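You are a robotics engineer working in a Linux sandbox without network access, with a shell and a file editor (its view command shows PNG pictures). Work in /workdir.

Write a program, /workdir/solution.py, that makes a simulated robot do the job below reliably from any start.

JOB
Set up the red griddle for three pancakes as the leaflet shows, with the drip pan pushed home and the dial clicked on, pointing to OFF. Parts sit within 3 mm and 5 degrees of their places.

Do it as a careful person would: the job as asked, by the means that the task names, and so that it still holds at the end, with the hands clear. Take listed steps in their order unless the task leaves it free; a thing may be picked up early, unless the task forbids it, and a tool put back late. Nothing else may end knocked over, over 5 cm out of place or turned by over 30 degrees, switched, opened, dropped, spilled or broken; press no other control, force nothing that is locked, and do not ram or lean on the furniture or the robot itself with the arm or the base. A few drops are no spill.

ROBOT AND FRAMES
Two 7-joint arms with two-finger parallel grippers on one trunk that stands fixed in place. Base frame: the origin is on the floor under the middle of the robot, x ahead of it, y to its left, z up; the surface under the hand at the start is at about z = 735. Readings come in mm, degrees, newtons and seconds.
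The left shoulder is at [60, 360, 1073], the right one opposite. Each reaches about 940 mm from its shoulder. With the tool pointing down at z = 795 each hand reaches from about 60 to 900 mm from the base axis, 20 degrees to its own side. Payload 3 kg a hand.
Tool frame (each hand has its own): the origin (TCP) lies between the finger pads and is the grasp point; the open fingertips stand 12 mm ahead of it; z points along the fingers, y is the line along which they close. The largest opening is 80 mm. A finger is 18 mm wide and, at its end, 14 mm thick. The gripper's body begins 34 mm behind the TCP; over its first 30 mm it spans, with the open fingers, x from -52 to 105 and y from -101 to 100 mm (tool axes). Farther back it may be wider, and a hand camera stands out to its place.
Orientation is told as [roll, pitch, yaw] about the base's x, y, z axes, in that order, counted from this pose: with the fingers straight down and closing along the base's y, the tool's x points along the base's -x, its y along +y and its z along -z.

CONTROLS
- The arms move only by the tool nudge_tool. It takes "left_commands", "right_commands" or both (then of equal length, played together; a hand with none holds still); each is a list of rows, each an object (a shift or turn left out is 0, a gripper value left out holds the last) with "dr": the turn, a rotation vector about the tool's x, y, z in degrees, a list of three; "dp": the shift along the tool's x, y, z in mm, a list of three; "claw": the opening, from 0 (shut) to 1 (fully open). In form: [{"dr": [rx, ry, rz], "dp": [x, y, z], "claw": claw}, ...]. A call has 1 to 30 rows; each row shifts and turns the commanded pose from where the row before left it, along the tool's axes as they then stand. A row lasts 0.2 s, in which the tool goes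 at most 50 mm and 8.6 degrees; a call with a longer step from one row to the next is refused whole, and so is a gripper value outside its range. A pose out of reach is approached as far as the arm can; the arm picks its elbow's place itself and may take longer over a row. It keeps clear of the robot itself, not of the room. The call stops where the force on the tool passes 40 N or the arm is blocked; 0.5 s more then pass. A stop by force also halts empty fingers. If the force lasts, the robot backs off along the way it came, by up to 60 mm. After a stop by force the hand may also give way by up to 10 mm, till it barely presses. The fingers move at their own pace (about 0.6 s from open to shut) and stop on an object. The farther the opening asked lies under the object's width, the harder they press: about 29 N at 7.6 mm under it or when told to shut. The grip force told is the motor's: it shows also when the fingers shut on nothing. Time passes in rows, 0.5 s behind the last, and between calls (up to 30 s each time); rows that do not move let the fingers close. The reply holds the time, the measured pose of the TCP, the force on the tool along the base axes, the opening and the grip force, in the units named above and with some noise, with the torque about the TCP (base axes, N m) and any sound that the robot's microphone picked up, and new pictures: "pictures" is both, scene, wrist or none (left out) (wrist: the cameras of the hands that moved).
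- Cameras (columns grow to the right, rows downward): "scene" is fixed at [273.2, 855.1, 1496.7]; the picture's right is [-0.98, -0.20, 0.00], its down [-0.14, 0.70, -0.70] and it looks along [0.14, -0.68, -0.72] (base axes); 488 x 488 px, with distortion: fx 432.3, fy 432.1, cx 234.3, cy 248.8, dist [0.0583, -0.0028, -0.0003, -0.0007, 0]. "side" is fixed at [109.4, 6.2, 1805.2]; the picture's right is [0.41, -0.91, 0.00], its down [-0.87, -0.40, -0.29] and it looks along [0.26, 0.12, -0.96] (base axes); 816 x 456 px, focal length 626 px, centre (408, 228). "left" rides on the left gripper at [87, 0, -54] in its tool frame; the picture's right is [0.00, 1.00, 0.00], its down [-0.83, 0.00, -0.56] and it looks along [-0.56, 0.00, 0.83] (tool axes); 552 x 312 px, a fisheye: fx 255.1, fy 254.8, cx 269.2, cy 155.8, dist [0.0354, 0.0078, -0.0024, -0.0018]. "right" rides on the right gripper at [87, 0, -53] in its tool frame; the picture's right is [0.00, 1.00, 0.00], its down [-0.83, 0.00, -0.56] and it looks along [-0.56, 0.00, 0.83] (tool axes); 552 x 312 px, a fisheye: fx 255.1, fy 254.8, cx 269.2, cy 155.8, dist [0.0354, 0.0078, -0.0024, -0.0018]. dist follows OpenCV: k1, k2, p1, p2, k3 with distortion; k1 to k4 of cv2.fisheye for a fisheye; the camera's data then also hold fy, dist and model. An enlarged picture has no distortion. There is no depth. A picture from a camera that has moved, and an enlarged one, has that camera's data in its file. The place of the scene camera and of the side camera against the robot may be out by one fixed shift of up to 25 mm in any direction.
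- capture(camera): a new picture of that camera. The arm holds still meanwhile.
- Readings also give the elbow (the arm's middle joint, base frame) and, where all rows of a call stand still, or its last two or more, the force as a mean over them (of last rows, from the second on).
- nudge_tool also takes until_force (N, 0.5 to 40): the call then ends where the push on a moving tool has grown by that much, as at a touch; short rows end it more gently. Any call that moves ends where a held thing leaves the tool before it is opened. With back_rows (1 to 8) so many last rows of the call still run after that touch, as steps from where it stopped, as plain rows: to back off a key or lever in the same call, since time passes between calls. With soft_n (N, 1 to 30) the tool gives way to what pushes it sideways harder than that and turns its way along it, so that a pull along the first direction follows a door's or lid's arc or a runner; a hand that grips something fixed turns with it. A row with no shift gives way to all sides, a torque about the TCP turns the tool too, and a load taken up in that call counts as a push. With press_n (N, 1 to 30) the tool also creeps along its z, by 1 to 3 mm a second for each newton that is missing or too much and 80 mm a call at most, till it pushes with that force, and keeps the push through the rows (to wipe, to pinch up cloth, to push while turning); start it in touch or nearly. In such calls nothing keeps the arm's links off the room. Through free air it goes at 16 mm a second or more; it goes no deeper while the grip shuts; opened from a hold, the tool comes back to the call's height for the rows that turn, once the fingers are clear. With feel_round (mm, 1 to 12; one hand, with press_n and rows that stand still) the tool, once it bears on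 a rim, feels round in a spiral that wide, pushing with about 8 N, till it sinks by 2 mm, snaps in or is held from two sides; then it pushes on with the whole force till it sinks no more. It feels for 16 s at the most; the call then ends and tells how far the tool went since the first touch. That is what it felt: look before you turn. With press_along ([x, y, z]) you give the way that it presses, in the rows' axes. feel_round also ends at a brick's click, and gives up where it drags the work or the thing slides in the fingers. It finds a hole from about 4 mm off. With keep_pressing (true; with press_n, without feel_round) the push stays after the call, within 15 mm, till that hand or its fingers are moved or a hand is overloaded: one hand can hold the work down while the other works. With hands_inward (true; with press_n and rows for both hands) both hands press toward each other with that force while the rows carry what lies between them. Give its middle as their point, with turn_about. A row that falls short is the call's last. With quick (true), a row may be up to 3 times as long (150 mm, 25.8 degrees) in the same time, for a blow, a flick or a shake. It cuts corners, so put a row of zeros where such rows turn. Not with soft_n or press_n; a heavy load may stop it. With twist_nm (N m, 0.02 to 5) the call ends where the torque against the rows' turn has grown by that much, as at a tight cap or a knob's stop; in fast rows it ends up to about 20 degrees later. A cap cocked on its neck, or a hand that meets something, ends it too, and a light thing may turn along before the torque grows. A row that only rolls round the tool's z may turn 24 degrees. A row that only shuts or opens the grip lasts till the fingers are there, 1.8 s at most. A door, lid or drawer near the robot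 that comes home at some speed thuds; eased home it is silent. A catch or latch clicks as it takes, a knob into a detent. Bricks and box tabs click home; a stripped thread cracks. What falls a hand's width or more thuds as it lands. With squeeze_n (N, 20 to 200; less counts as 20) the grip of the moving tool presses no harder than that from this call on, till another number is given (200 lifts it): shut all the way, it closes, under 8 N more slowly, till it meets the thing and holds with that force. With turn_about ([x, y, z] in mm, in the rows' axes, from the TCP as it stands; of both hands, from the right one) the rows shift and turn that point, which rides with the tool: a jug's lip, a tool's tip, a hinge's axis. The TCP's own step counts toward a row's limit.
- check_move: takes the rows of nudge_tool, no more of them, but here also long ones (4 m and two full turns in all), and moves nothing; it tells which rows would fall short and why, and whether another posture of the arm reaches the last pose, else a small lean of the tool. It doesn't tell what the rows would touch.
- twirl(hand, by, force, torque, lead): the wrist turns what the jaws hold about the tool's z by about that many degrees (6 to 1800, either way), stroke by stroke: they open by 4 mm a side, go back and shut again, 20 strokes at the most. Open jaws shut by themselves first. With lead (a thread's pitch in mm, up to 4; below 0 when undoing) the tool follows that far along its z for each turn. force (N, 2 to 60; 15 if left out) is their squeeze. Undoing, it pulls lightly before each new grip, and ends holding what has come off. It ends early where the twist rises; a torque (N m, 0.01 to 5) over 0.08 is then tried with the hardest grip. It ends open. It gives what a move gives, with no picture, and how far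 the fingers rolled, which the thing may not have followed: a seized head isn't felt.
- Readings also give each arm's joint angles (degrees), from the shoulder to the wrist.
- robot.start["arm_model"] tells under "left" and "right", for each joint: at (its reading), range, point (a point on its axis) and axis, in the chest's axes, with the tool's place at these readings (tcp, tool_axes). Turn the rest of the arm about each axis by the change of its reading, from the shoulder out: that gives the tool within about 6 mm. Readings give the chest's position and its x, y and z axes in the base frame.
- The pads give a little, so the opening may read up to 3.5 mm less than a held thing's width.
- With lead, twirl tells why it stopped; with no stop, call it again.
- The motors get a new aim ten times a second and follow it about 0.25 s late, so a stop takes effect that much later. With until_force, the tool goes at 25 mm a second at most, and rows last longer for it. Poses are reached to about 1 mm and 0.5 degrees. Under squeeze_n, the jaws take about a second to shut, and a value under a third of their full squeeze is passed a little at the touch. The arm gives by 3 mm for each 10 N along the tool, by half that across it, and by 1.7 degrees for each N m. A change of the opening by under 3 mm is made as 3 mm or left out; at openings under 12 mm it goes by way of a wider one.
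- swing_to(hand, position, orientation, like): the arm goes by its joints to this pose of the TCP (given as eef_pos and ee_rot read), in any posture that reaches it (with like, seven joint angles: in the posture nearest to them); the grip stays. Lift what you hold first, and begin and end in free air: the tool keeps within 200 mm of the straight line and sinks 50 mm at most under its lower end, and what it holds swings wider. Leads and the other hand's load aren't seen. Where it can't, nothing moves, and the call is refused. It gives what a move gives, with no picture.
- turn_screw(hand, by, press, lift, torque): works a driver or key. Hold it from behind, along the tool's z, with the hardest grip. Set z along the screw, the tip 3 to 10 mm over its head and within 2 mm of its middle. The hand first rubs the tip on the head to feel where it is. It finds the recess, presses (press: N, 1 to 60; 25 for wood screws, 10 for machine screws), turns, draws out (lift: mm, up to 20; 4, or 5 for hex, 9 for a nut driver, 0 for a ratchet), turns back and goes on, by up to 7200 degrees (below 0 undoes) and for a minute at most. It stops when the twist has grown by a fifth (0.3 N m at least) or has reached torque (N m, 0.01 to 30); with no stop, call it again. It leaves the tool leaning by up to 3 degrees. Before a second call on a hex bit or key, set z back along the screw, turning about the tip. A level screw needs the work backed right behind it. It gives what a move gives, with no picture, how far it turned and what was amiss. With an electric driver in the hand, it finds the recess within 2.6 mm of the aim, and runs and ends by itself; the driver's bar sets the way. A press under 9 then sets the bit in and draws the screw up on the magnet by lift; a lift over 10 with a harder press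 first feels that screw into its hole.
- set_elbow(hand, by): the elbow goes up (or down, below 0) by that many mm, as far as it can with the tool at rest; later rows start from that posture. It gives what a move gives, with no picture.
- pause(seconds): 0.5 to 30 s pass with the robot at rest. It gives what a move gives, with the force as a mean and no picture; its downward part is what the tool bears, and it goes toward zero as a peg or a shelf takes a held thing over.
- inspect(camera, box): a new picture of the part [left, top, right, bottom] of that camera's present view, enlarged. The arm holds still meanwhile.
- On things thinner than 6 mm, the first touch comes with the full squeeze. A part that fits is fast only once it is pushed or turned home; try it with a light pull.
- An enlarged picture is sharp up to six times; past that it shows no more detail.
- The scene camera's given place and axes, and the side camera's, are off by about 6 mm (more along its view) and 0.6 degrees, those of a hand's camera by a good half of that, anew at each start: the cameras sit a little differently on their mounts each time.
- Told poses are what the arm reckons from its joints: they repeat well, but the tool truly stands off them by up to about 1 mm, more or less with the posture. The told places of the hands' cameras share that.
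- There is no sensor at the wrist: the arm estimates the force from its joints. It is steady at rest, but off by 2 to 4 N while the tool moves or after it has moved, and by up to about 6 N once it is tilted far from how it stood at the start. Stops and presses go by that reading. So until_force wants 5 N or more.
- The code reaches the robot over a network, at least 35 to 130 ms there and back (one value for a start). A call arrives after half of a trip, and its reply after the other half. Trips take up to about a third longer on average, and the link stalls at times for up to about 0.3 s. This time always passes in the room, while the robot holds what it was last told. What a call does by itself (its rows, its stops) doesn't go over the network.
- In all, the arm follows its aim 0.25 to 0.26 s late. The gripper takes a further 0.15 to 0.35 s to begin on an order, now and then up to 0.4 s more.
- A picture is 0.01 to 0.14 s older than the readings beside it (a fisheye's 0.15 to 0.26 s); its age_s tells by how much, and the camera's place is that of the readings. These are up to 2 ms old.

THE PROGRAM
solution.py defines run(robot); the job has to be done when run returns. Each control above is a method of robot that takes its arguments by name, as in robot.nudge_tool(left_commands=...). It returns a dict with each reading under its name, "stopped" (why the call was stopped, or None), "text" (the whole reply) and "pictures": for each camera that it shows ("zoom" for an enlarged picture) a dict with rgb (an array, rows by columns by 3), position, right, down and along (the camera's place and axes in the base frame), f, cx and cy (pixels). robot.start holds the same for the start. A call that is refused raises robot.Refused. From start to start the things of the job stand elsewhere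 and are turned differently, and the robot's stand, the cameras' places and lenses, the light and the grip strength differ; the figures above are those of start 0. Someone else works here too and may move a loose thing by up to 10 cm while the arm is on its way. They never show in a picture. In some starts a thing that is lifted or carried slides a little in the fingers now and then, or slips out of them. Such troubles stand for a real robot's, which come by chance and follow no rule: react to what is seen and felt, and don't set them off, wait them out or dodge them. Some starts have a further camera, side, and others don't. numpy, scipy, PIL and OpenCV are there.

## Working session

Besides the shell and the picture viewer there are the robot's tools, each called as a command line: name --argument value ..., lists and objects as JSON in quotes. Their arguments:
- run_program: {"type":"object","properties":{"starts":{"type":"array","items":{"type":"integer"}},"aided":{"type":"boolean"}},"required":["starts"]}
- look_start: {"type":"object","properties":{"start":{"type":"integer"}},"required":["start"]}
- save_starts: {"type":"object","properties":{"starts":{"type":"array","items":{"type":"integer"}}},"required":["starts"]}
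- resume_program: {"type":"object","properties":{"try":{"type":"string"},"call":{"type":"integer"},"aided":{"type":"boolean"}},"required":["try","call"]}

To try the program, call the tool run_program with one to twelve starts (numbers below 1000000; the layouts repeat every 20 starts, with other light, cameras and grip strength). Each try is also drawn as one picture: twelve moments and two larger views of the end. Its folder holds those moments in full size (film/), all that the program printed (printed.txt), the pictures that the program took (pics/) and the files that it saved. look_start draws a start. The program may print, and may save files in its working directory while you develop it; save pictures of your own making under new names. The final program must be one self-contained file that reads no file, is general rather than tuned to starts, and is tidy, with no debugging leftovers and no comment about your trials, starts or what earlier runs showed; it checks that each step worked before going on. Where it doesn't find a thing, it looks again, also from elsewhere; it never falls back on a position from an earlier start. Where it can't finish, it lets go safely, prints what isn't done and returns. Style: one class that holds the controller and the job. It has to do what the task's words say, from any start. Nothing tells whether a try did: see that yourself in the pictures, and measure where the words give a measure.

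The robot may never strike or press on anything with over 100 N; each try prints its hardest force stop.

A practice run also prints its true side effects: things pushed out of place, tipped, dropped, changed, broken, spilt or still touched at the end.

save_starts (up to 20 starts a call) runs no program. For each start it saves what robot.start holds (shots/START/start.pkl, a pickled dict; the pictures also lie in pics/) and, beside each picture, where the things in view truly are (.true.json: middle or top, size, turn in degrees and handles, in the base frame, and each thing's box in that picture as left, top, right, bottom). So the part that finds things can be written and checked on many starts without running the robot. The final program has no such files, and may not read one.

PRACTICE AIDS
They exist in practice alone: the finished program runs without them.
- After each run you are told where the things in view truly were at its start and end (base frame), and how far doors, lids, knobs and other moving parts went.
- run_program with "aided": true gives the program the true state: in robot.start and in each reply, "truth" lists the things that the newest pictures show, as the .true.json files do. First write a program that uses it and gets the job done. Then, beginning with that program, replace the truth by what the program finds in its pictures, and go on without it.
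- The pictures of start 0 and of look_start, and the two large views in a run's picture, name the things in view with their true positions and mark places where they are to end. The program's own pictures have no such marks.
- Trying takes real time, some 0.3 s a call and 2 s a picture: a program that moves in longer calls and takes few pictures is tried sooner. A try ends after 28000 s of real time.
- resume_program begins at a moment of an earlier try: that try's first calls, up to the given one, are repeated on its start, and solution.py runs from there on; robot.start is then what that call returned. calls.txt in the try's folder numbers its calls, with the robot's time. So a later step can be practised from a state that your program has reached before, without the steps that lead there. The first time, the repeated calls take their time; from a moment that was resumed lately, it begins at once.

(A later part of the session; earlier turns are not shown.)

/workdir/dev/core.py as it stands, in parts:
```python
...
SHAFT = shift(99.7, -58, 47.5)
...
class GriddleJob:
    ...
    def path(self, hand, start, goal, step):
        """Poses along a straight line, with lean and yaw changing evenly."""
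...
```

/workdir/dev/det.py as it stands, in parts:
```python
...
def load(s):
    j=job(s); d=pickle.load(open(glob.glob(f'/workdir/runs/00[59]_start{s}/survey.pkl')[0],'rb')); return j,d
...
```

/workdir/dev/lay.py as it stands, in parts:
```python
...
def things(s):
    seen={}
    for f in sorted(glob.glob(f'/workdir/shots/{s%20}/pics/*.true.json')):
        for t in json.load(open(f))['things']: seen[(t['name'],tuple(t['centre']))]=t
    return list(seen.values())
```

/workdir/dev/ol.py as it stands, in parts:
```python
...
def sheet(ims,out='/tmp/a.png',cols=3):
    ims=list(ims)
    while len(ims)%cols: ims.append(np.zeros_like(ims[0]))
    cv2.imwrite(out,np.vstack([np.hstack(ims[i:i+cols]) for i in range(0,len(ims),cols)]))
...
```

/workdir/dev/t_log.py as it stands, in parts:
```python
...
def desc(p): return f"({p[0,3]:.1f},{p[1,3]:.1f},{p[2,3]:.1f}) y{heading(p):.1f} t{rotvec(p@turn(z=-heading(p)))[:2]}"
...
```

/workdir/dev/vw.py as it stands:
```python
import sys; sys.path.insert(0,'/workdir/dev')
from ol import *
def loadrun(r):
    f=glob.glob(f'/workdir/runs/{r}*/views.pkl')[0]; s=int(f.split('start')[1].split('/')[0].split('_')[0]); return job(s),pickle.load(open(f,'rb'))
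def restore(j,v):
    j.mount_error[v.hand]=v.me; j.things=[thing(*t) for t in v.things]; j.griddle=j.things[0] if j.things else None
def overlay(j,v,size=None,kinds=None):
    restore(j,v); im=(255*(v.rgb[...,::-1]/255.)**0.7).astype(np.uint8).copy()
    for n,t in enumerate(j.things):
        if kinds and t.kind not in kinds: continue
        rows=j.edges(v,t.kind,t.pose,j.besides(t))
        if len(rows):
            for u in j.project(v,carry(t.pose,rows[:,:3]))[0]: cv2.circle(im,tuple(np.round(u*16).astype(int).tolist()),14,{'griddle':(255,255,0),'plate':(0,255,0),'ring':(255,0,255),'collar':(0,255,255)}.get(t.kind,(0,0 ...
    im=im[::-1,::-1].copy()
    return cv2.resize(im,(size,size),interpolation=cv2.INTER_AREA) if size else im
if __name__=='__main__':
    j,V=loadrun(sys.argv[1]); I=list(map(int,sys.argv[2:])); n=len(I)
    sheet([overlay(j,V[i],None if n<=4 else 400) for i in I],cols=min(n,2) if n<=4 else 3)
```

View /tmp/a.png

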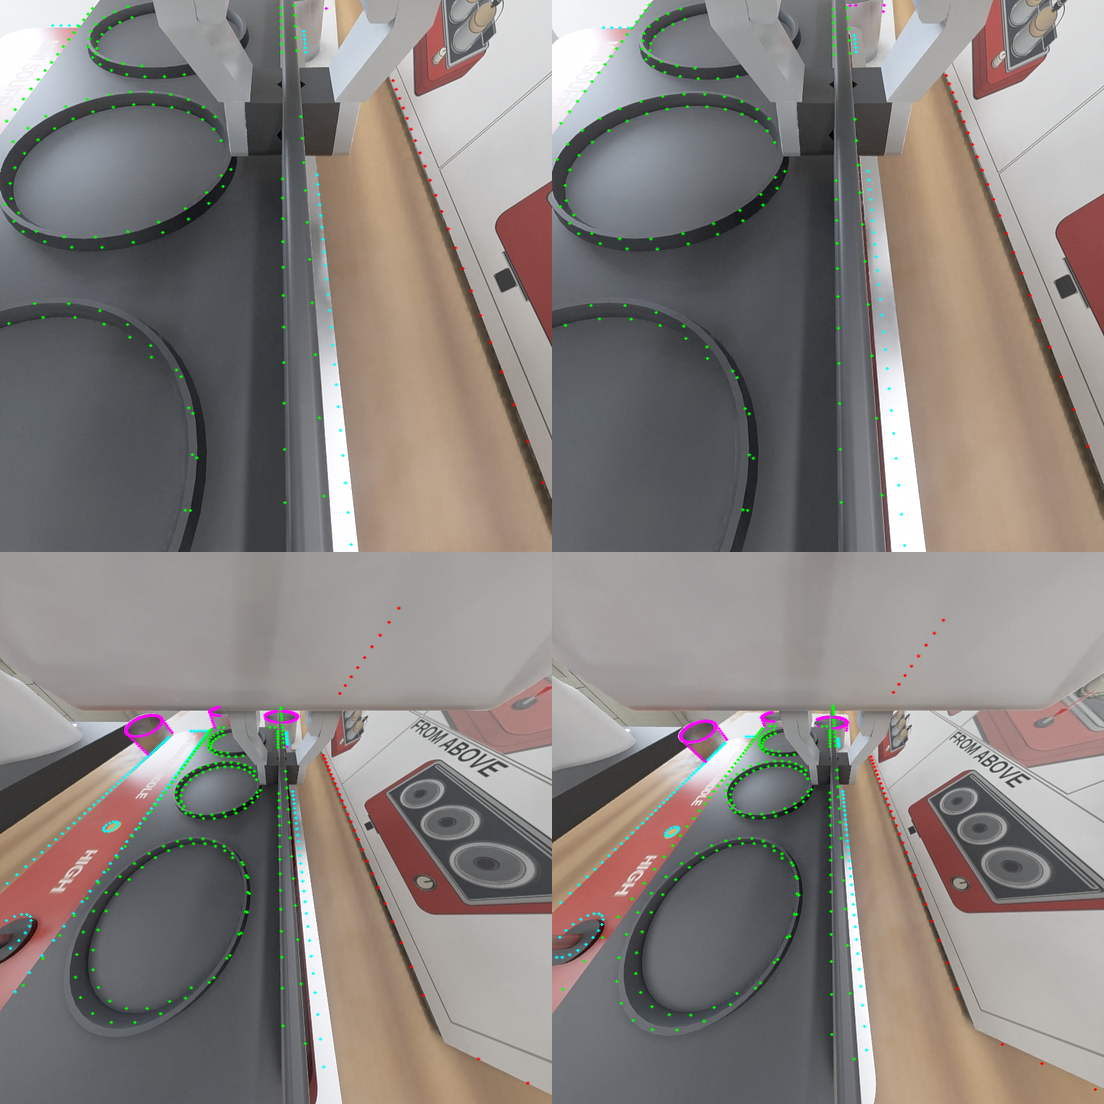

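```bash
cd /workdir && for s in 3 7; do echo "#### $s"; sed -n '/== pan/,$p' runs/012_start$s/log.txt | cut -c1-210 | head -36; done
```

```text
#### 3
== pan -70 call 205 t352.4
  plan call 205 left cost 2.8 at (243.8,-167.3,5.2) y-134.8 t[-0.7  1.3] grip 0 yaw -140 spot False
   confirm v84 True [1.21 1.21] d (0.2,0.7,1.2) y-0.2 t[0.5 1.4] z6.4 lean 0.0
   confirm v85 True [1.13 1.15] d (0.1,-0.1,1.0) y0.1 t[0. 0.] z7.3 lean 0.1
  take -> True w25.4 F[ 0.4 -1.2  0.9] J[44, 29, 7, 135, -12, 17, -78]
   ! call 215 t384.0 nudge_tool stopped=stopped in row 7 (right hand): TOUCH's line, as far along as t []
  brace right (70.5,-75.5,55.8) y-134.9 t[19.  33.1] w0.0 F[ 3.1 -2.6 27.4] J[99, 43, -42, 121, 133, 21, -185]
   held v86 True [1.29] d (0.2,-1.4,0.2) y0.1 t[-0.5 -0.1]
   base v87 True [1.08] d (0.9,-0.3,0.1) y0.4 t[0. 0.] z0.0
   ! call 221 t397.8 nudge_tool stopped=stopped in row 4 (left hand): the arm was blocked (arm near the other arm); the commanded pose is now the measured one []
   held v88 True [0.44 1.08] d (-0.1,-3.9,3.8) y0.6 t[ 0.5 -0.2]
  push -> False off [-0.4 -8.7  2.5] 0.6 w25.4 F[ 4.  -1.2 -2.2] J[26, 19, -4, 157, 14, 4, 3] yaw -5 strain 0.23
  brace right (69.1,-75.7,55.7) y-135.3 t[19.2 33. ] w0.0 F[ 3.4 -2.8 27.2] J[99, 43, -42, 121, 133, 21, -185]
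   held v89 True [0.84] d (0.1,-0.5,-2.2) y-0.5 t[-2.2  0.4]
   base v90 True [1.08] d (0.1,-0.1,0.1) y-0.1 t[0. 0.] z0.1
   ! call 228 t410.6 nudge_tool stopped=stopped in row 21 (right hand): the force on the tool passed its limit at 40 N (the readings are from after the stop); the commanded pose is now the m []
   held v91 True [0.92] d (-0.7,-0.5,0.1) y0.5 t[1.4 0.7]
  push -> False off [ -1.4 -45.1  -3.7] 1.1 w25.4 F[-1.5 -0.6 -1.2] J[22, 18, 0, 163, 12, -3, 5] yaw -6 strain 0.58
  brace right (68.2,-73.0,56.3) y-135.0 t[19.5 32.8] w0.0 F[6.1 1.  3.6] J[99, 44, -43, 121, 133, 21, -184]
   held v92 True [1.07] d (0.8,1.2,0.9) y-0.7 t[ 2.7 -0.4]
   base v93 False [0.27 0.48] d (0.0,0.0,0.0) y0.0 t[0. 0.] z0.1
  >> put_aside call 235
   held v94 True [1.06] d (0.0,0.4,0.1) y-0.2 t[ 0.5 -0.1]
   ! call 238 t428.9 nudge_tool stopped=stopped in row 10 (left hand): TOUCH's line, as far along as t []
  plan call 240 right cost 2.4 at (110.3,-164.3,1.5) y0.2 t[ 0.3 -0.2] grip 0 yaw -5 spot False
   confirm v95 True [1.16 1.16] d (-0.8,2.4,-1.6) y-0.0 t[-0.2  0.2] z0.1 lean 0.1
   confirm v96 True [1.06 1.09] d (-0.5,0.9,-0.9) y-0.2 t[-0.  0.] z-0.8 lean 0.0
  take -> True w25.4 F[-0.4  0.2 -1.1] J[52, 30, 6, 134, -11, 16, 73]
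  brace left (-153.3,42.0,39.5) y135.1 t[  0.4 -45.8] w0.0 F[-4.   5.5 29.3] J[26, 40, -36, 120, 75, 72, -21]
   held v97 True [1.26] d (0.3,-0.9,0.0) y-0.1 t[-0.6 -0. ]
   base v98 False [0.22 0.49] d (0.0,0.0,0.0) y0.0 t[0. 0.] z0.1
  >> put_aside call 255
   held v99 True [1.15] d (-0.1,-0.8,0.5) y0.4 t[0.5 0.2]
  plan call 260 right cost 2.5 at (109.9,-165.6,-0.0) y-0.1 t[0.2 0.1] grip 0 yaw -5 spot False
   confirm v100 True [1.20 1.17] d (0.5,1.4,-0.9) y-0.5 t[-0.2 -0.1] z-0.7 lean 0.0
   confirm v101 True [1.06 1.13] d (-0.2,0.6,-0.3) y0.2 t[0.1 0. ] z-1.1 lean 0.1
#### 7
== pan -70 call 211 t350.4
  plan call 211 left cost 3.3 at (237.3,-95.6,6.3) y5.1 t[-3.5 -0. ] grip 0 yaw 0 spot False
   confirm v86 True [1.26 1.26] d (-0.0,1.2,0.8) y-0.6 t[ 3.5 -0.3] z6.8 lean 0.0
   confirm v87 True [1.14 1.13] d (-0.0,0.5,0.4) y0.2 t[0. 0.] z7.2 lean 0.1
  take -> True w25.6 F[-1.1 -1.9  1.1] J[42, 23, 3, 149, -8, 8, 52]
   ! call 221 t380.1 nudge_tool stopped=stopped in row 8 (right hand): TOUCH's line, as far along as t []
  brace right (69.7,-74.5,54.9) y-135.0 t[19.8 33.1] w0.0 F[-8.1 -4.7 29.2] J[55, 45, 9, 116, 28, -21, -101]
   held v88 True [1.15] d (0.3,-1.6,2.3) y-1.3 t[-0.1 -0.3]
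   base v89 True [1.08] d (-0.3,0.6,0.4) y-0.1 t[0. 0.] z0.2
   held v90 True [1.15] d (-0.2,-0.1,-0.3) y0.1 t[ 0.8 -0.1]
  push -> False off [ -0.7 -59.7  -0.4] 0.6 w25.6 F[-14.7  -4.2   0.6] J[-141, -19, 159, 162, 84, 7, -68] yaw -4 strain 1.04
  brace right (70.1,-74.8,54.6) y-134.9 t[19.8 33.1] w0.0 F[-6.2 -5.4 27.7] J[55, 45, 9, 116, 28, -21, -101]
   held v91 True [1.28] d (0.1,-0.3,0.5) y0.1 t[-0.3  0.2]
   base v92 True [1.09] d (0.0,-0.3,0.2) y-0.1 t[0. 0.] z0.3
   held v93 True [1.02] d (-0.0,-0.0,-0.0) y0.0 t[ 0. -0.]
  push -> False off [ -0.8 -57.4   0.5] 0.3 w25.6 F[-14.5  -1.5   0.8] J[-134, -20, 152, 162, 82, 10, -67] yaw -5 strain 1.00
  brace right (70.1,-74.2,54.4) y-134.8 t[19.6 33.2] w0.0 F[-6.1 -4.7 27.4] J[55, 45, 9, 116, 28, -21, -101]
   held v94 True [1.28] d (-0.2,-0.4,-0.2) y-0.3 t[-0.9 -0.2]
   base v95 True [1.08] d (-0.2,0.0,-0.2) y-0.2 t[0. 0.] z0.2
   held v96 True [1.08] d (-0.3,-0.0,-0.0) y0.6 t[0.4 0. ]
  push -> False off [ -0.8 -56.1  -0.3] 0.6 w25.6 F[-17.1  -3.6   1.5] J[-138, -20, 156, 161, 84, 8, -69] yaw -4 strain 1.00
  >> put_aside call 247
   ! travel left miss [97.9 35.8] w25.6 F[-16.1  19.7  -0.4] J[-52, -21, 88, 172, 74, 22, -7] strain 1.00
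   held v97 True [1.34] d (0.2,-0.1,0.4) y-0.2 t[0.3 0.1]
  plan call 253 right cost 7.8 at (-18.3,-152.3,68.3) y33.8 t[ 1.7 -1.3] grip 1 yaw 29 spot False
   confirm v98 False [-0.10 -0.02 -0.10] d (0.0,0.0,0.0) y0.0 t[0. 0.] z68.4 lean 2.1
  >> look_for call 256
  detect: [('pan', '(-34.0,-162.7,0.2) y21.9 t[ 2.4 -1.9]')] missing {}
  take -> False w79.6 F[-0.5  2.  -1.7] J[2, 59, 79, 105, -64, 68, 26]
  plan call 262 right cost 7.7 at (-34.0,-162.7,0.2) y21.9 t[ 2.4 -1.9] grip 1 yaw 17 spot False
   confirm v102 True [1.17 1.15] d (-0.5,-0.8,0.1) y0.8 t[-1.5  2.7] z0.4 lean 0.0
   confirm v103 True [1.03 1.01] d (-0.1,0.1,-0.4) y-0.1 t[0. 0.] z0.0 lean 0.1
  take -> True w25.6 F[-1.3  1.9 -2.1] J[33, 73, 53, 81, -75, 58, 89]
   ! call 271 t489.3 nudge_tool stopped=stopped in row 8 (left hand): TOUCH's line, as far along as th []
  brace left (-153.4,40.3,48.0) y135.1 t[  0.1 -45. ] w0.0 F[-1.3  3.3 26. ] J[-45, 36, 25, 120, 32, 54, -7]
   held v104 True [0.98] d (-0.7,-0.7,-0.1) y1.4 t[ 0.4 -0.1]
```

```bash
cd /workdir && echo "#### 4"; sed -n '/== cover -86/,$p' runs/012_start4/log.txt | cut -c1-210 | grep -v "confirm" | head -60; echo "#### 9";  sed -n '/== pan/,$p' runs/012_start9/log.txt | cut -c1-210 | head -60
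```

```text
#### 4
== cover -86 call 152 t250.8
  plan call 152 left cost 0.6 at (403.8,-225.0,6.4) y90.5 t[12.6  1. ] grip 0 yaw -0 spot False
  take -> True w21.1 F[-1.3 -0.3  0.9] J[73, 40, -4, 100, -14, 36, 81]
   held v65 True [1.08] d (1.2,1.8,0.8) y0.0 t[ 1.1 -1.1]
   base v66 True [1.08] d (0.5,-0.9,-0.1) y0.1 t[0. 0.] z-0.1
   held v67 True [0.95] d (-3.6,-0.2,0.4) y-0.0 t[-0.4  2.2]
  push -> True off [-0.7 -1.   0.3] 1.7 w21.1 F[-0.5 -0.5  5.1] J[33, 19, -18, 127, 12, 35, 5] yaw -0 strain 0.00
  check -> True off [-0.9  1.3 -1.2] 0.0
== cover 0 call 167 t278.2
  plan call 167 right cost 0.4 at (404.0,51.3,7.3) y90.4 t[-1.7  0.4] grip 0 yaw -0 spot False
  take -> True w21.1 F[-0.5  0.6  1.5] J[0, 26, 9, 123, -6, 33, 14]
   held v71 True [1.02] d (0.3,0.5,1.3) y0.0 t[-0.2 -0.8]
   base v72 True [1.07] d (-0.6,0.1,0.4) y-0.1 t[0. 0.] z0.3
   ! call 179 t304.6 nudge_tool stopped=stopped in row 27 (right hand): TOUCH's line, as far along as  []
   held v73 True [1.12] d (-0.4,-0.0,0.1) y0.0 t[-0.1  0.2]
  push -> True off [-0.6 -1.   0.2] 0.4 w21.1 F[-0.3 -1.3  2. ] J[30, 46, 17, 81, -14, 56, 51] yaw -1 strain 0.00
  check -> True off [-0.5 -0.6 -0.6] 0.1
== cover 86 call 183 t308.0
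  plan call 183 right cost 0.3 at (410.0,-105.1,8.5) y90.6 t[-2.5  2.2] grip 0 yaw 0 spot False
  take -> True w21.1 F[-2.5 -0.4  1.9] J[2, 8, 9, 154, -2, 20, 12]
   held v77 True [1.06] d (1.2,-0.1,0.7) y0.0 t[-0.2 -1.3]
   base v78 True [1.09] d (0.2,0.7,0.0) y-0.0 t[0. 0.] z0.3
   held v79 True [1.08] d (-0.4,-0.3,-0.3) y-0.0 t[-0.2  0.5]
  push -> True off [-0.2 -0.9 -0.3] 0.5 w21.1 F[ 0.3 -1.   3.4] J[21, 36, 18, 99, -14, 48, 46] yaw -1 strain 0.00
  check -> True off [-0.1 -0.1 -1.6] 0.0
== pan -70 call 198 t333.5
  plan call 198 left cost 3.5 at (173.2,-185.7,-0.2) y-72.6 t[-2.7  2.8] grip 1 yaw -73 spot False
  take -> True w25.4 F[-0.5 -0.7  2. ] J[24, 33, 30, 142, 49, -11, -73]
   ! call 208 t362.2 nudge_tool stopped=stopped in row 7 (right hand): TOUCH's line, as far along as t []
  brace right (69.7,-74.3,54.9) y-134.8 t[19.3 33. ] w0.0 F[-3.2 -1.9 28.4] J[76, 37, -28, 119, 127, 20, -199]
   held v83 True [1.07] d (-1.5,-1.2,0.5) y0.6 t[-0.1  0.1]
   base v84 True [1.10] d (1.3,-1.1,-0.2) y0.2 t[0. 0.] z0.2
   held v85 True [0.92] d (-0.1,-0.3,0.6) y-0.7 t[ 0.6 -0.7]
  push -> True off [-0.9 -0.8 -0.2] 0.5 w25.4 F[-23.2   1.2   4. ] J[34, 24, -9, 152, 6, -5, 19] yaw -1 strain 0.00
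  check -> False off [-0.6 -1.2 -1.3] 6.2
  plan call 220 left cost 3.8 at (-70.6,-67.7,8.7) y-0.2 t[-6.2  0.4] grip 1 yaw -1 spot False
  take -> True w25.4 F[-0.9 -3.4  1.9] J[26, 21, -3, 150, 10, 8, 12]
   SLIP pan part at (-70.2,-111.3,80.4) y-0.2 t[-0.   0.1]
   ! call 228 t403.8 nudge_tool stopped=stopped in row 27 (left hand): the held thing left the tool; the commanded pose is now the measured one []
   ! travel right miss [1.4 0.2] w0.0 F[ 1.9  0.5 -0.3] J[94, 41, -46, 123, 122, 29, -186] strain 0.00
  brace right (69.8,-74.4,74.7) y-134.9 t[19.  32.8] w0.0 F[ 1.9  0.5 -0.3] J[94, 41, -46, 123, 122, 29, -186]
   held v89 True [0.59 0.57 0.68] d (-3.8,-3.5,5.5) y2.6 t[-0.2  1.7]
   base v90 False [0.51 0.51] d (0.0,0.0,0.0) y0.0 t[0. 0.] z0.2
  >> look_for call 234
  detect: [('pan', '(-72.7,-113.4,8.0) y1.5 t[-6.2 -0.5]')] missing {}
  plan call 240 left cost 1.9 at (-72.7,-113.4,8.0) y1.5 t[-6.2 -0.5] grip 0 yaw 1 spot False
  >> look_for call 242
  detect: [] missing {'pan': 1}
  take -> False w79.8 F[ 0.5 -0.5  1.4] J[26, -10, -14, 145, 26, 54, 56]
  >> search_table call 248
   ! travel right miss [18.9  0.8] w79.5 F[-0.7 -1.3  0.3] J[34, 57, 4, 33, 7, 107, 32] strain 1.36
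  detect: [] missing {'pan': 1}
  detect: [('pan', '(37.1,179.3,49.7) y87.5 t[ 0.1 -3.7]')] missing {}
end 514.6 (561.3,134.5,735.2) y-90.4 t[0. 0.]
#### 9
== pan -70 call 217 t376.0
  plan call 217 left cost 2.7 at (110.7,-202.8,-0.3) y-66.8 t[0.5 1.2] grip 0 yaw -67 spot False
   confirm v86 True [1.22 1.15] d (-0.1,0.4,0.6) y-0.7 t[ 0.9 -1. ] z0.3 lean 0.0
   confirm v87 True [1.09 1.17] d (-0.2,-0.0,-0.1) y-0.2 t[0.1 0. ] z0.2 lean 0.1
  take -> True w25.5 F[ 0.3  0.4 -0.7] J[9, 25, 25, 152, -64, 11, 27]
   ! call 226 t397.5 nudge_tool stopped=stopped in row 8 (right hand): TOUCH's line, as far along as t []
  brace right (69.5,-73.6,55.1) y-135.1 t[19.2 32.9] w0.0 F[-1.4  0.5 27. ] J[96, 43, -43, 121, 128, 26, -187]
   held v88 True [1.25] d (0.1,-0.9,-0.6) y-0.3 t[-1.  -0.1]
   base v89 True [1.08] d (0.1,-1.0,-0.1) y0.3 t[0. 0.] z-0.1
   held v90 True [0.90] d (0.3,-0.3,0.1) y-0.0 t[ 0.2 -0.6]
  push -> True off [-0.3 -0.3 -0.3] 0.8 w25.5 F[-19.1   2.7  -1.1] J[-12, 22, 21, 152, -50, 10, 57] yaw 0 strain 0.16
   confirm v91 True [0.94 0.86] d (-0.3,1.5,1.0) y0.3 t[0.6 0.3] z10.6 lean 0.0
  check -> True off [-0.6  1.2  0.7] 0.1
== dial 100 call 238 t422.4
  plan call 238 left cost 2.3 at (210.7,-124.9,8.8) y-12.3 t[-0.4 -2.7] grip 19 yaw -12 spot False
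   confirm v92 True [1.35 1.35] d (0.0,0.5,1.3) y-0.3 t[-0.3  2.8] z10.0 lean 0.0
   confirm v93 True [1.31 1.31] d (0.1,-0.4,-0.7) y0.1 t[ 0. -0.] z9.3 lean 0.0
  take -> True w28.0 F[-1.3  0.8 -0.2] J[15, 37, 30, 127, -66, 25, 88]
   held v94 True [1.08] d (-0.4,-0.9,-0.2) y-0.2 t[-0.4 -0.3]
   base v95 True [0.98] d (-0.6,0.8,0.1) y-0.1 t[0. 0.] z-0.0
   ! call 249 t440.2 nudge_tool stopped=stopped in row 12 (left hand): TOUCH's line, as far along as t []
   held v96 True [0.35 1.01] d (0.7,0.4,2.1) y5.7 t[-21.4  -4.4]
  push -> False off [ 1.2  1.6 10.7] 22.7 w27.8 F[-1.  -0.4  1.5] J[0, 26, 32, 135, -55, 23, 80] yaw 1 strain 0.00
   held v97 True [0.91] d (-0.9,-0.3,-2.4) y-0.3 t[-0.4  3.4]
   base v98 True [0.88] d (-0.3,-0.1,0.4) y-0.2 t[0. 0.] z0.3
   ! call 256 t448.3 nudge_tool stopped=stopped in row 12 (left hand): TOUCH's line, as far along as t []
   held v99 False [0.49 0.53 0.62] d (0.0,0.0,0.0) y0.0 t[0. 0.]
  push -> False off [0.2 1.1 7.8] 0.3 w28.0 F[-2.3  0.2 -0.3] J[-26, 40, 60, 139, -113, 46, 118] yaw -4 strain 0.00
   held v100 True [0.70 0.69] d (-0.9,4.6,-10.2) y9.5 t[-5.9 -1.8]
   base v101 True [0.92] d (0.3,0.4,-0.3) y-0.1 t[0. 0.] z0.1
   ! call 263 t456.2 nudge_tool stopped=stopped in row 13 (left hand): TOUCH's line, as far along as t []
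   held v102 True [0.24 0.81] d (-2.8,2.6,-9.7) y7.0 t[-7.4  2.5]
  push -> False off [ -2.9   1.1 -10.3] 10.3 w27.8 F[-1.   0.3 -1.3] J[-37, 53, 68, 144, -128, 57, 111] yaw -15 strain 0.00
  >> put_aside call 265
   ! travel left miss [79.1 30. ] w27.8 F[-0.1  0.3  0.6] J[-47, 98, 85, 156, -128, 120, 119] strain 0.14
   held v103 True [0.65 0.75] d (12.9,-6.4,-0.5) y-0.7 t[ 1.6 -5.3]
   ! call 270 t464.2 nudge_tool stopped=None ['heard: thud']
  plan call 271 left cost 2.2 at (47.1,-116.3,78.8) y41.7 t[-2.9 -5.2] grip 19 yaw 42 spot False
   ! travel left miss [49.2 33.9] w45.8 F[-0.9  0.6 -0.3] J[-48, 99, 97, 155, -116, 122, 119] strain 0.00
  >> recover_arm call 272
  take -> False w45.8 F[-0.4  0.2 -0.2] J[7, -30, -39, 135, -19, 70, -21]
  plan call 275 left cost 2.2 at (47.1,-116.3,78.8) y41.7 t[-2.9 -5.2] grip 19 yaw 42 spot False
   confirm v104 False [-0.18 -0.06] d (0.0,0.0,0.0) y0.0 t[0. 0.] z78.9 lean 6.0
  >> look_for call 277
  detect: [] missing {'dial': 1}
  take -> False w79.8 F[-0.4  0.2 -1.5] J[20, 5, 9, 132, 12, 65, 23]
  >> search_table call 283
  detect: [('dial', '(-15.1,186.4,50.0) y-90.2 t[7.8 5. ]')] missing {}
end 536.8 (528.4,163.2,735.1) y-90.1 t[0. 0.]
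```

```bash
cd /workdir && for s in 2 8; do echo "#### $s"; sed -n '/== pan/,$p' runs/012_start$s/log.txt | cut -c1-190 ; done; echo; grep -h -A8 "== plate" runs/01[12]_start*/log.txt | grep "base" | cut -c1-100; python3 - <<'E'
import pickle,numpy as np
s=pickle.load(open('/workdir/shots/0/start.pkl','rb'))
for k,v in s['arm_model']['left'].items(): print(k,np.round(v,2).tolist())
E
grep -rh "check_move" -A3 runs/00*/printed.txt | head -20
```

```text
#### 2
== pan -70 call 226 t395.7
  plan call 226 left cost 2.0 at (227.4,-101.0,7.4) y1.1 t[-0.2 -0.5] grip 0 yaw -0 spot False
   confirm v89 True [1.26 1.26] d (-0.3,0.3,-0.5) y0.8 t[0.2 0.5] z6.7 lean 0.1
   confirm v90 True [1.13 1.10] d (0.5,-0.2,0.6) y0.2 t[0.1 0. ] z7.4 lean 0.1
  take -> True w25.5 F[ 0.6  0.8 -1. ] J[34, 32, 8, 129, -12, 20, 52]
   ! call 236 t424.9 nudge_tool stopped=stopped in row 7 (right hand): TOUCH's line, as far along as t []
  brace right (70.8,-73.4,55.4) y-135.0 t[19.4 33. ] w0.0 F[-3.4 -2.4 26.9] J[78, 48, -27, 102, 113, 16, -176]
   held v91 True [0.97] d (1.3,-0.7,0.1) y0.1 t[-0.1 -0.3]
   base v92 True [1.05] d (-0.4,-0.6,-0.1) y0.6 t[0. 0.] z-0.2
   held v93 True [0.86] d (0.2,-0.2,0.1) y0.3 t[-0. -0.]
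  push -> True off [ 0.1 -0.5 -1.4] 0.8 w25.5 F[-21.   -0.7   2.3] J[4, 23, 2, 146, -6, 11, 11] yaw -1 strain 0.00
   ! call 246 t444.9 nudge_tool stopped=stopped in row 2 (left hand): the arm was blocked (arm near the other arm); the commanded pose is now the measured one []
   ! call 247 t445.6 nudge_tool stopped=stopped in row 1 (left hand): the arm was blocked (arm near the other arm); the commanded pose is now the measured one []
   confirm v94 True [0.84 0.90] d (-0.2,1.0,1.4) y-0.1 t[0.7 0.1] z9.7 lean 0.0
  check -> True off [-0.1  0.4 -0.1] 0.2
== dial 100 call 248 t445.6
  plan call 248 right cost 7.8 at (194.4,19.3,9.3) y-154.2 t[ 0.9 -2.6] grip 63 yaw 70 spot (110.0,-165.0,0.0) y-70.0 t[0. 0.]
   confirm v95 True [1.30 1.32] d (0.3,0.9,1.4) y-6.0 t[-0.3 -2.7] z10.5 lean 0.0
   confirm v96 True [1.30 1.30] d (-0.6,0.4,-0.1) y-0.7 t[-0. -0.] z10.4 lean 0.0
  take -> True w26.5 F[-0.1  1.5 -0.1] J[75, 63, -48, 92, 56, 52, -57]
  >> put_aside call 255
   SLIP dial part at (194.9,17.9,98.9) y-160.9 t[-0.  -0.1]
   ! call 256 t466.2 nudge_tool stopped=stopped in row 6 (right hand): the held thing left the tool; the commanded pose is now the measured one []
   ! travel right miss [215.   90.9] w0.0 F[-0.6  0.9 -0.8] J[79, 54, -54, 94, 51, 58, -55] strain 0.00
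  >> look_for call 258
  detect: [('dial', '(193.5,18.7,8.4) y-154.7 t[ 1.4 -0.9]')] missing {}
  plan call 264 right cost 7.6 at (193.5,18.7,8.4) y-154.7 t[ 1.4 -0.9] grip 63 yaw 70 spot (110.0,-165.0,0.0) y-70.0 t[0. 0.]
   confirm v100 True [1.31 1.30] d (-0.3,1.4,2.1) y-6.2 t[ 0.9 -1.3] z10.2 lean 0.1
   confirm v101 True [1.28 1.28] d (-0.4,0.4,-0.0) y-0.5 t[-0. -0.] z10.2 lean 0.0
  take -> True w26.9 F[-0.1  1.5  1.8] J[73, 61, -44, 92, 52, 50, -55]
  >> put_aside call 270
   held v102 True [1.32] d (-0.5,0.5,-0.3) y0.8 t[-0.8 -0.6]
   ! call 273 t502.9 nudge_tool stopped=stopped in row 10 (right hand): TOUCH's line, as far along as  []
  plan call 275 left cost 2.7 at (109.7,-164.4,2.5) y-70.1 t[0.2 0.1] grip 26 yaw -41 spot False
   confirm v103 True [1.38 1.38] d (1.7,-3.8,-0.9) y0.3 t[ 0.1 -0.3] z1.3 lean 0.0
   confirm v104 True [1.36 1.33] d (0.2,-1.0,-0.5) y-0.5 t[0. 0.] z0.8 lean 0.0
  take -> True w27.5 F[-0.4 -0.2 -0.5] J[16, 30, 19, 154, 17, -21, -27]
   held v105 True [1.05] d (0.2,-0.4,0.7) y0.1 t[-0.   0.3]
   base v106 True [0.94] d (0.6,-1.1,0.4) y0.2 t[0. 0.] z0.2
   ! call 287 t533.4 nudge_tool stopped=stopped in row 13 (left hand): TOUCH's line, as far along as t []
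   held v107 True [0.81] d (0.4,-1.7,-0.2) y0.3 t[-8.8 -1.1]
  push -> False off [ 1.  -2.2  6.5] 8.6 w27.5 F[-2.6 -0.5  1.1] J[79, 35, -44, 136, 30, 13, 43] yaw 30 strain 0.00
   held v108 False [0.56 0.51 0.32] d (0.0,0.0,0.0) y0.0 t[0. 0.]
  >> put_aside call 292
   held v110 True [0.87] d (0.4,-0.3,0.4) y-1.0 t[-3.4 -4.7]
   ! call 295 t542.5 nudge_tool stopped=stopped in row 10 (left hand): TOUCH's line, as far along as t []
  plan call 297 left cost 2.0 at (110.0,-164.5,1.1) y-0.0 t[-0.1  0.1] grip 19 yaw -1 spot False
   confirm v111 True [1.35 1.35] d (-1.3,0.9,0.4) y0.3 t[ 0.1 -0.1] z1.7 lean 0.0
   confirm v112 True [1.38 1.38] d (-0.0,-0.5,-0.6) y-0.1 t[-0. -0.] z1.1 lean 0.0
  take -> True w27.5 F[-0.3  0.8 -1.4] J[63, 29, -16, 145, 58, 1, -10]
   held v113 True [1.12] d (-0.1,-1.7,-5.0) y0.1 t[0.9 3. ]
   base v114 True [0.96] d (-0.5,-0.3,-0.3) y-0.1 t[0. 0.] z-0.1
   ! call 308 t563.9 nudge_tool stopped=stopped in row 14 (left hand): TOUCH's line, as far along as t []
   held v115 False [0.03 0.47 0.11] d (0.0,0.0,0.0) y0.0 t[0. 0.]
  push -> False off [-0.1  5.8  7.2] 1.1 w25.8 F[-0.4 -1.   0.3] J[65, 29, -33, 134, 48, 16, -9] yaw -0 strain 0.00
   held v116 False [0.29 0.43 0.43] d (0.0,0.0,0.0) y0.0 t[0. 0.]
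  >> put_aside call 313
   held v118 True [-0.00 0.30 0.92] d (3.4,5.7,2.3) y-13.1 t[-24.3 -10.9]
   ! call 316 t573.4 nudge_tool stopped=stopped in row 12 (left hand): TOUCH's line, as far along as t []
  plan call 318 left cost 2.0 at (110.6,-165.1,8.5) y-0.2 t[-0.1 -0. ] grip 19 yaw -1 spot False
   confirm v119 True [1.17 1.15] d (-0.5,-6.4,-5.7) y3.3 t[0.1 0. ] z2.6 lean 0.0
   confirm v120 True [1.23 1.23] d (-0.2,-0.4,-1.4) y1.8 t[0. 0.] z1.2 lean 0.0
  take -> True w27.5 F[-0.9 -1.6 -0.3] J[88, 36, -37, 142, 80, 12, -17]
   held v121 True [1.09] d (0.7,-0.6,0.2) y4.0 t[0.  0.6]
   base v122 True [0.91] d (0.1,-0.1,0.3) y-0.1 t[0. 0.] z0.1
   ! call 329 t594.2 nudge_tool stopped=stopped in row 14 (left hand): TOUCH's line, as far along as t ['heard: snap']
   held v123 True [1.18] d (0.3,-0.5,-0.2) y2.8 t[0.6 0.2]
  push -> True off [ 0.2 -1.5  2.1] 2.8 w27.2 F[-4.  -0.8  3.1] J[78, 36, -45, 132, 60, 22, -19] yaw -5 strain 0.00
   confirm v124 True [1.37 1.37] d (0.2,0.8,0.2) y1.3 t[-0.4 -0.3] z49.9 lean 0.0
  check -> True off [ 0.4 -0.6  2.3] 4.1
end 607.7 (591.5,229.2,735.1) y-90.8 t[0. 0.]
#### 8
== pan -70 call 196 t330.8
  plan call 196 right cost 3.0 at (115.9,-179.7,-0.5) y56.1 t[ 0.4 -0.9] grip 1 yaw 56 spot False
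   confirm v81 True [1.17 1.17] d (-1.4,-1.1,-0.2) y0.1 t[0.5 0.8] z-0.8 lean 0.1
   confirm v82 True [0.99 1.07] d (-0.8,-0.1,0.3) y0.2 t[0.1 0. ] z-0.5 lean 0.1
  take -> True w25.4 F[-0.2 -0.3  0.3] J[43, 32, 10, 135, -54, 6, 48]
   ! call 205 t351.1 nudge_tool stopped=stopped in row 8 (left hand): TOUCH's line, as far along as th []
  brace left (-150.0,40.3,52.0) y134.7 t[  0.2 -45.2] w0.0 F[-4.9  0.2 26.1] J[99, -61, -119, 130, -18, 38, 34]
   held v83 True [0.87] d (0.0,-1.1,0.7) y1.0 t[-0.7  0.5]
   base v84 True [1.09] d (0.3,-1.1,0.2) y0.0 t[0. 0.] z0.2
   held v85 True [0.85] d (0.3,-0.4,0.1) y-0.2 t[ 1.  -0.1]
  push -> True off [-1.2 -1.6 -0.6] 0.9 w25.4 F[-18.1  -9.9   0.1] J[56, 58, 11, 76, -27, 45, 81] yaw -1 strain 0.15
   confirm v86 True [0.92 0.74] d (0.7,0.5,0.7) y0.1 t[-1.9 -0.2] z10.2 lean 1.4
  check -> True off [-0.5 -1.1  0. ] 1.4
== dial 100 call 217 t374.6
  plan call 217 left cost 6.7 at (233.3,-63.6,6.4) y-91.5 t[ 1.5 -3.1] grip 24 yaw -62 spot (110.0,-165.0,0.0) y0.0 t[0. 0.]
   confirm v87 True [1.37 1.37] d (0.4,-1.5,3.1) y-3.2 t[-3.  -1.6] z9.6 lean 0.0
   confirm v88 True [1.36 1.36] d (0.3,-0.6,0.1) y-0.2 t[0. 0.] z9.7 lean 0.0
  take -> True w27.4 F[ 0.5 -1.8 -0.5] J[160, -61, -119, 123, -77, 52, 25]
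  >> put_aside call 224
   held v89 True [1.32] d (0.4,-0.1,-0.3) y-0.3 t[0.  0.3]
  plan call 229 right cost 2.4 at (109.1,-164.6,12.6) y-0.4 t[-0.4  0.2] grip 19 yaw -1 spot False
   confirm v90 True [1.25 1.32] d (-2.0,-6.7,-4.8) y-1.1 t[ 0.4 -0.2] z8.1 lean 0.0
   confirm v91 True [1.41 1.41] d (0.1,0.4,-5.6) y0.2 t[-0.  0.] z2.5 lean 0.0
  take -> True w27.1 F[ 0.5 -1.   1. ] J[53, 34, 6, 125, -37, 20, 94]
   held v92 True [1.07] d (0.2,-0.3,-0.6) y0.3 t[0.4 0.1]
   base v93 True [0.96] d (-0.3,0.5,0.4) y-0.1 t[0. 0.] z0.6
   ! call 241 t429.3 nudge_tool stopped=stopped in row 13 (right hand): TOUCH's line, as far along as  []
   held v94 False [-0.01 -0.00 0.48] d (0.0,0.0,0.0) y0.0 t[0. 0.]
  push -> False off [0.7 3.7 8.7] 0.4 w27.1 F[-0.6 -1.1  2.6] J[42, 34, 9, 113, -28, 30, 74] yaw -1 strain 0.00
   held v95 True [-0.04 0.56 0.90] d (-2.4,1.8,1.6) y10.6 t[-24.2   2.6]
   base v96 True [0.82] d (0.8,-0.3,0.4) y-0.1 t[0. 0.] z1.0
  >> put_aside call 246
   held v97 True [0.99] d (-0.5,-0.3,0.4) y-1.2 t[-1.2 -0.7]
   ! call 249 t438.7 nudge_tool stopped=stopped in row 10 (right hand): TOUCH's line, as far along as  []
  plan call 251 right cost 2.4 at (109.2,-165.1,5.2) y-0.1 t[0.2 0. ] grip 19 yaw -1 spot False
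   confirm v98 True [1.41 1.34] d (0.8,-1.7,-3.2) y-4.4 t[-0.2 -0.1] z3.0 lean 0.0
   confirm v99 True [1.41 1.41] d (0.3,-0.2,-1.2) y-3.9 t[-0.  0.] z1.8 lean 0.0
  take -> True w27.4 F[-0.8 -1.  -0.4] J[88, 37, -24, 126, 16, 17, 63]
   held v100 True [1.08] d (0.3,-0.5,-0.3) y-0.3 t[-0.3 -0. ]
   base v101 True [0.83] d (0.0,-0.2,0.3) y0.0 t[0. 0.] z1.3
   ! call 262 t459.7 nudge_tool stopped=stopped in row 15 (right hand): TOUCH's line, as far along as  ['heard: snap']
   held v102 True [1.20] d (-0.3,-0.1,0.9) y-0.1 t[1.1 0. ]
  push -> True off [-0.2 -0.9  1.6] 0.9 w27.4 F[-2.3 -2.1  1.3] J[77, 37, -24, 115, 14, 25, 45] yaw 1 strain 0.00
   confirm v103 True [1.35 1.35] d (0.2,0.7,0.1) y-0.9 t[-0.9  0. ] z50.6 lean 0.0
  check -> True off [ 0.  -0.2  1.7] 0.8
end 468.7 (507.5,223.0,736.3) y-90.5 t[0. 0.]

   base v24 True [1.03] d (-1.2,1.0,-0.6) y-0.2 t[ 0. -0.] z-0.6
   base v24 True [1.04] d (-1.0,0.2,1.1) y-0.0 t[ 0. -0.] z1.1
   base v24 True [1.09] d (1.1,1.0,0.4) y0.7 t[-0. -0.] z0.4
   base v24 True [0.96] d (1.2,-0.5,-0.0) y0.1 t[0. 0.] z0.0
   base v24 True [1.08] d (-1.1,0.8,0.1) y0.0 t[-0. -0.] z0.2
   base v24 True [0.85] d (2.1,-3.8,-0.1) y0.4 t[0. 0.] z-0.1
   base v24 True [1.08] d (-0.6,-3.9,-0.5) y0.3 t[-0. -0.] z-0.3
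   base v24 True [1.00] d (-2.4,1.2,0.1) y-0.7 t[0. 0.] z0.0
   base v24 True [0.90] d (0.2,-0.9,-0.0) y0.5 t[-0.  0.] z-0.0
   base v24 True [0.97] d (1.3,1.5,-0.3) y-0.1 t[ 0. -0.] z-0.3
at [8.58, -0.38, 4.19, 114.76, 0.05, 65.61, 12.77]
range [[-164.0, 164.0], [-99.0, 99.0], [-164.0, 164.0], [6.0, 174.0], [-164.0, 164.0], [-33.0, 179.0], [-209.0, 119.0]]
point [[60.0, 360.0, 0.0], [60.0, 360.0, 0.0], [57.9, 360.3, 316.0], [138.4, 342.1, 316.5], [512.7, 257.3, 233.2], [512.7, 257.3, 233.2], [598.6, 237.8, 126.2]]
axis [[0.0, 0.0, -1.0], [0.15, 0.99, 0.0], [0.01, -0.0, -1.0], [0.22, 0.98, 0.0], [-0.89, 0.2, 0.41], [0.22, 0.98, -0.0], [-0.0, 0.0, 1.0]]Traceback (most recent call last):
  File "<stdin>", line 3, in <module>
    return _wrapfunc(a, 'round', decimals=decimals, out=out)
    return _wrapit(obj, method, *args, **kwds)
    result = getattr(arr, method)(*args, **kwds)
numpy._core._exceptions._UFuncOutputCastingError: Cannot cast ufunc 'multiply' output from dtype('float64') to dtype('bool') with casting rule 'same_kind'
```

```bash
cd /workdir && python3 - <<'E'
import sys; sys.path.insert(0,'/workdir/dev')
from vw import *
j,V=loadrun('012_start4')
ims=[overlay(j,V[i],420,['pan']) for i in (83,85,86)]
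for i in (83,85,86,87): print(i,round(V[i].f),V[i].rgb.shape,[t for t in V[i].truth if 'drip' in t['name'] or 'red' in t['name']])
j,V=loadrun('012_start9')
ims+=[overlay(j,V[i],420,['dial','griddle']) for i in (94,95,96)]
for i in (94,95,96): print(i,round(V[i].f),[t for t in V[i].truth if 'dial' in t['name'] or 'red' in t['name']], desc([t for t in V[i].things if t[0]=='dial'][0][1]), desc(V[i].things[0][1]@SHAFT))
sheet(ims)
E
```

```text
83 491 (552, 552, 3) [{'name': 'red griddle', 'centre': [562.0, 135.0, 765.0], 'size': [310.0, 177.0, 60.0], 'yaw': -90.0, 'tilt': 0, 'foot_top_z': [735.0, 795.0]}, {'name': 'drip pan', 'centre': [451.0, 207.0, 827.0], 'size': [70.0, 92.0, 22.0], 'yaw': -91.0, 'tilt': 1, 'foot_top_z': [816.0, 839.0]}]
85 482 (552, 552, 3) [{'name': 'red griddle', 'centre': [562.0, 135.0, 765.0], 'size': [310.0, 177.0, 60.0], 'yaw': -90.0, 'tilt': 0, 'foot_top_z': [735.0, 794.0]}, {'name': 'drip pan', 'centre': [496.0, 205.0, 756.0], 'size': [70.0, 92.0, 22.0], 'yaw': -90.0, 'tilt': 1, 'foot_top_z': [744.0, 767.0]}]
86 527 (552, 552, 3) [{'name': 'red griddle', 'centre': [563.0, 135.0, 765.0], 'size': [310.0, 177.0, 60.0], 'yaw': -91.0, 'tilt': 0, 'foot_top_z': [735.0, 794.0]}, {'name': 'drip pan', 'centre': [497.0, 205.0, 756.0], 'size': [70.0, 92.0, 22.0], 'yaw': -91.0, 'tilt': 0, 'foot_top_z': [744.0, 767.0]}]
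87 657 (552, 552, 3) [{'name': 'red griddle', 'centre': [563.0, 135.0, 765.0], 'size': [310.0, 177.0, 60.0], 'yaw': -91.0, 'tilt': 0, 'foot_top_z': [735.0, 794.0]}, {'name': 'drip pan', 'centre': [497.0, 205.0, 756.0], 'size': [70.0, 92.0, 22.0], 'yaw': -91.0, 'tilt': 0, 'foot_top_z': [744.0, 767.0]}]
94 881 [{'name': 'red griddle', 'centre': [529.0, 163.0, 765.0], 'size': [310.0, 177.0, 60.0], 'yaw': -90.0, 'tilt': 0, 'foot_top_z': [735.0, 794.0]}, {'name': 'heat dial', 'centre': [470.0, 63.0, 812.0], 'size': [32.0, 32.0, 18.0], 'yaw': -90.0, 'tilt': 1, 'foot_top_z': [802.0, 821.0]}] (469.2,63.1,803.8) yaw -89.9 lean 0.1 (469.7,62.7,782.4) yaw -89.8 lean 0.0
95 352 [{'name': 'red griddle', 'centre': [529.0, 163.0, 765.0], 'size': [310.0, 177.0, 60.0], 'yaw': -90.0, 'tilt': 0, 'foot_top_z': [735.0, 794.0]}, {'name': 'heat dial', 'centre': [470.0, 63.0, 812.0], 'size': [32.0, 32.0, 18.0], 'yaw': -90.0, 'tilt': 1, 'foot_top_z': [802.0, 821.0]}] (469.2,63.1,803.8) yaw -89.9 lean 0.1 (469.7,62.7,782.4) yaw -89.8 lean 0.0
96 886 [{'name': 'red griddle', 'centre': [529.0, 163.0, 765.0], 'size': [310.0, 177.0, 60.0], 'yaw': -90.0, 'tilt': 0, 'foot_top_z': [735.0, 794.0]}, {'name': 'heat dial', 'centre': [475.0, 63.0, 799.0], 'size': [32.0, 32.0, 18.0], 'yaw': -90.0, 'tilt': 33, 'foot_top_z': [782.0, 815.0]}] (471.6,62.9,791.1) yaw -89.8 lean 0.1 (470.3,63.4,782.5) yaw -89.9 lean 0.0
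```

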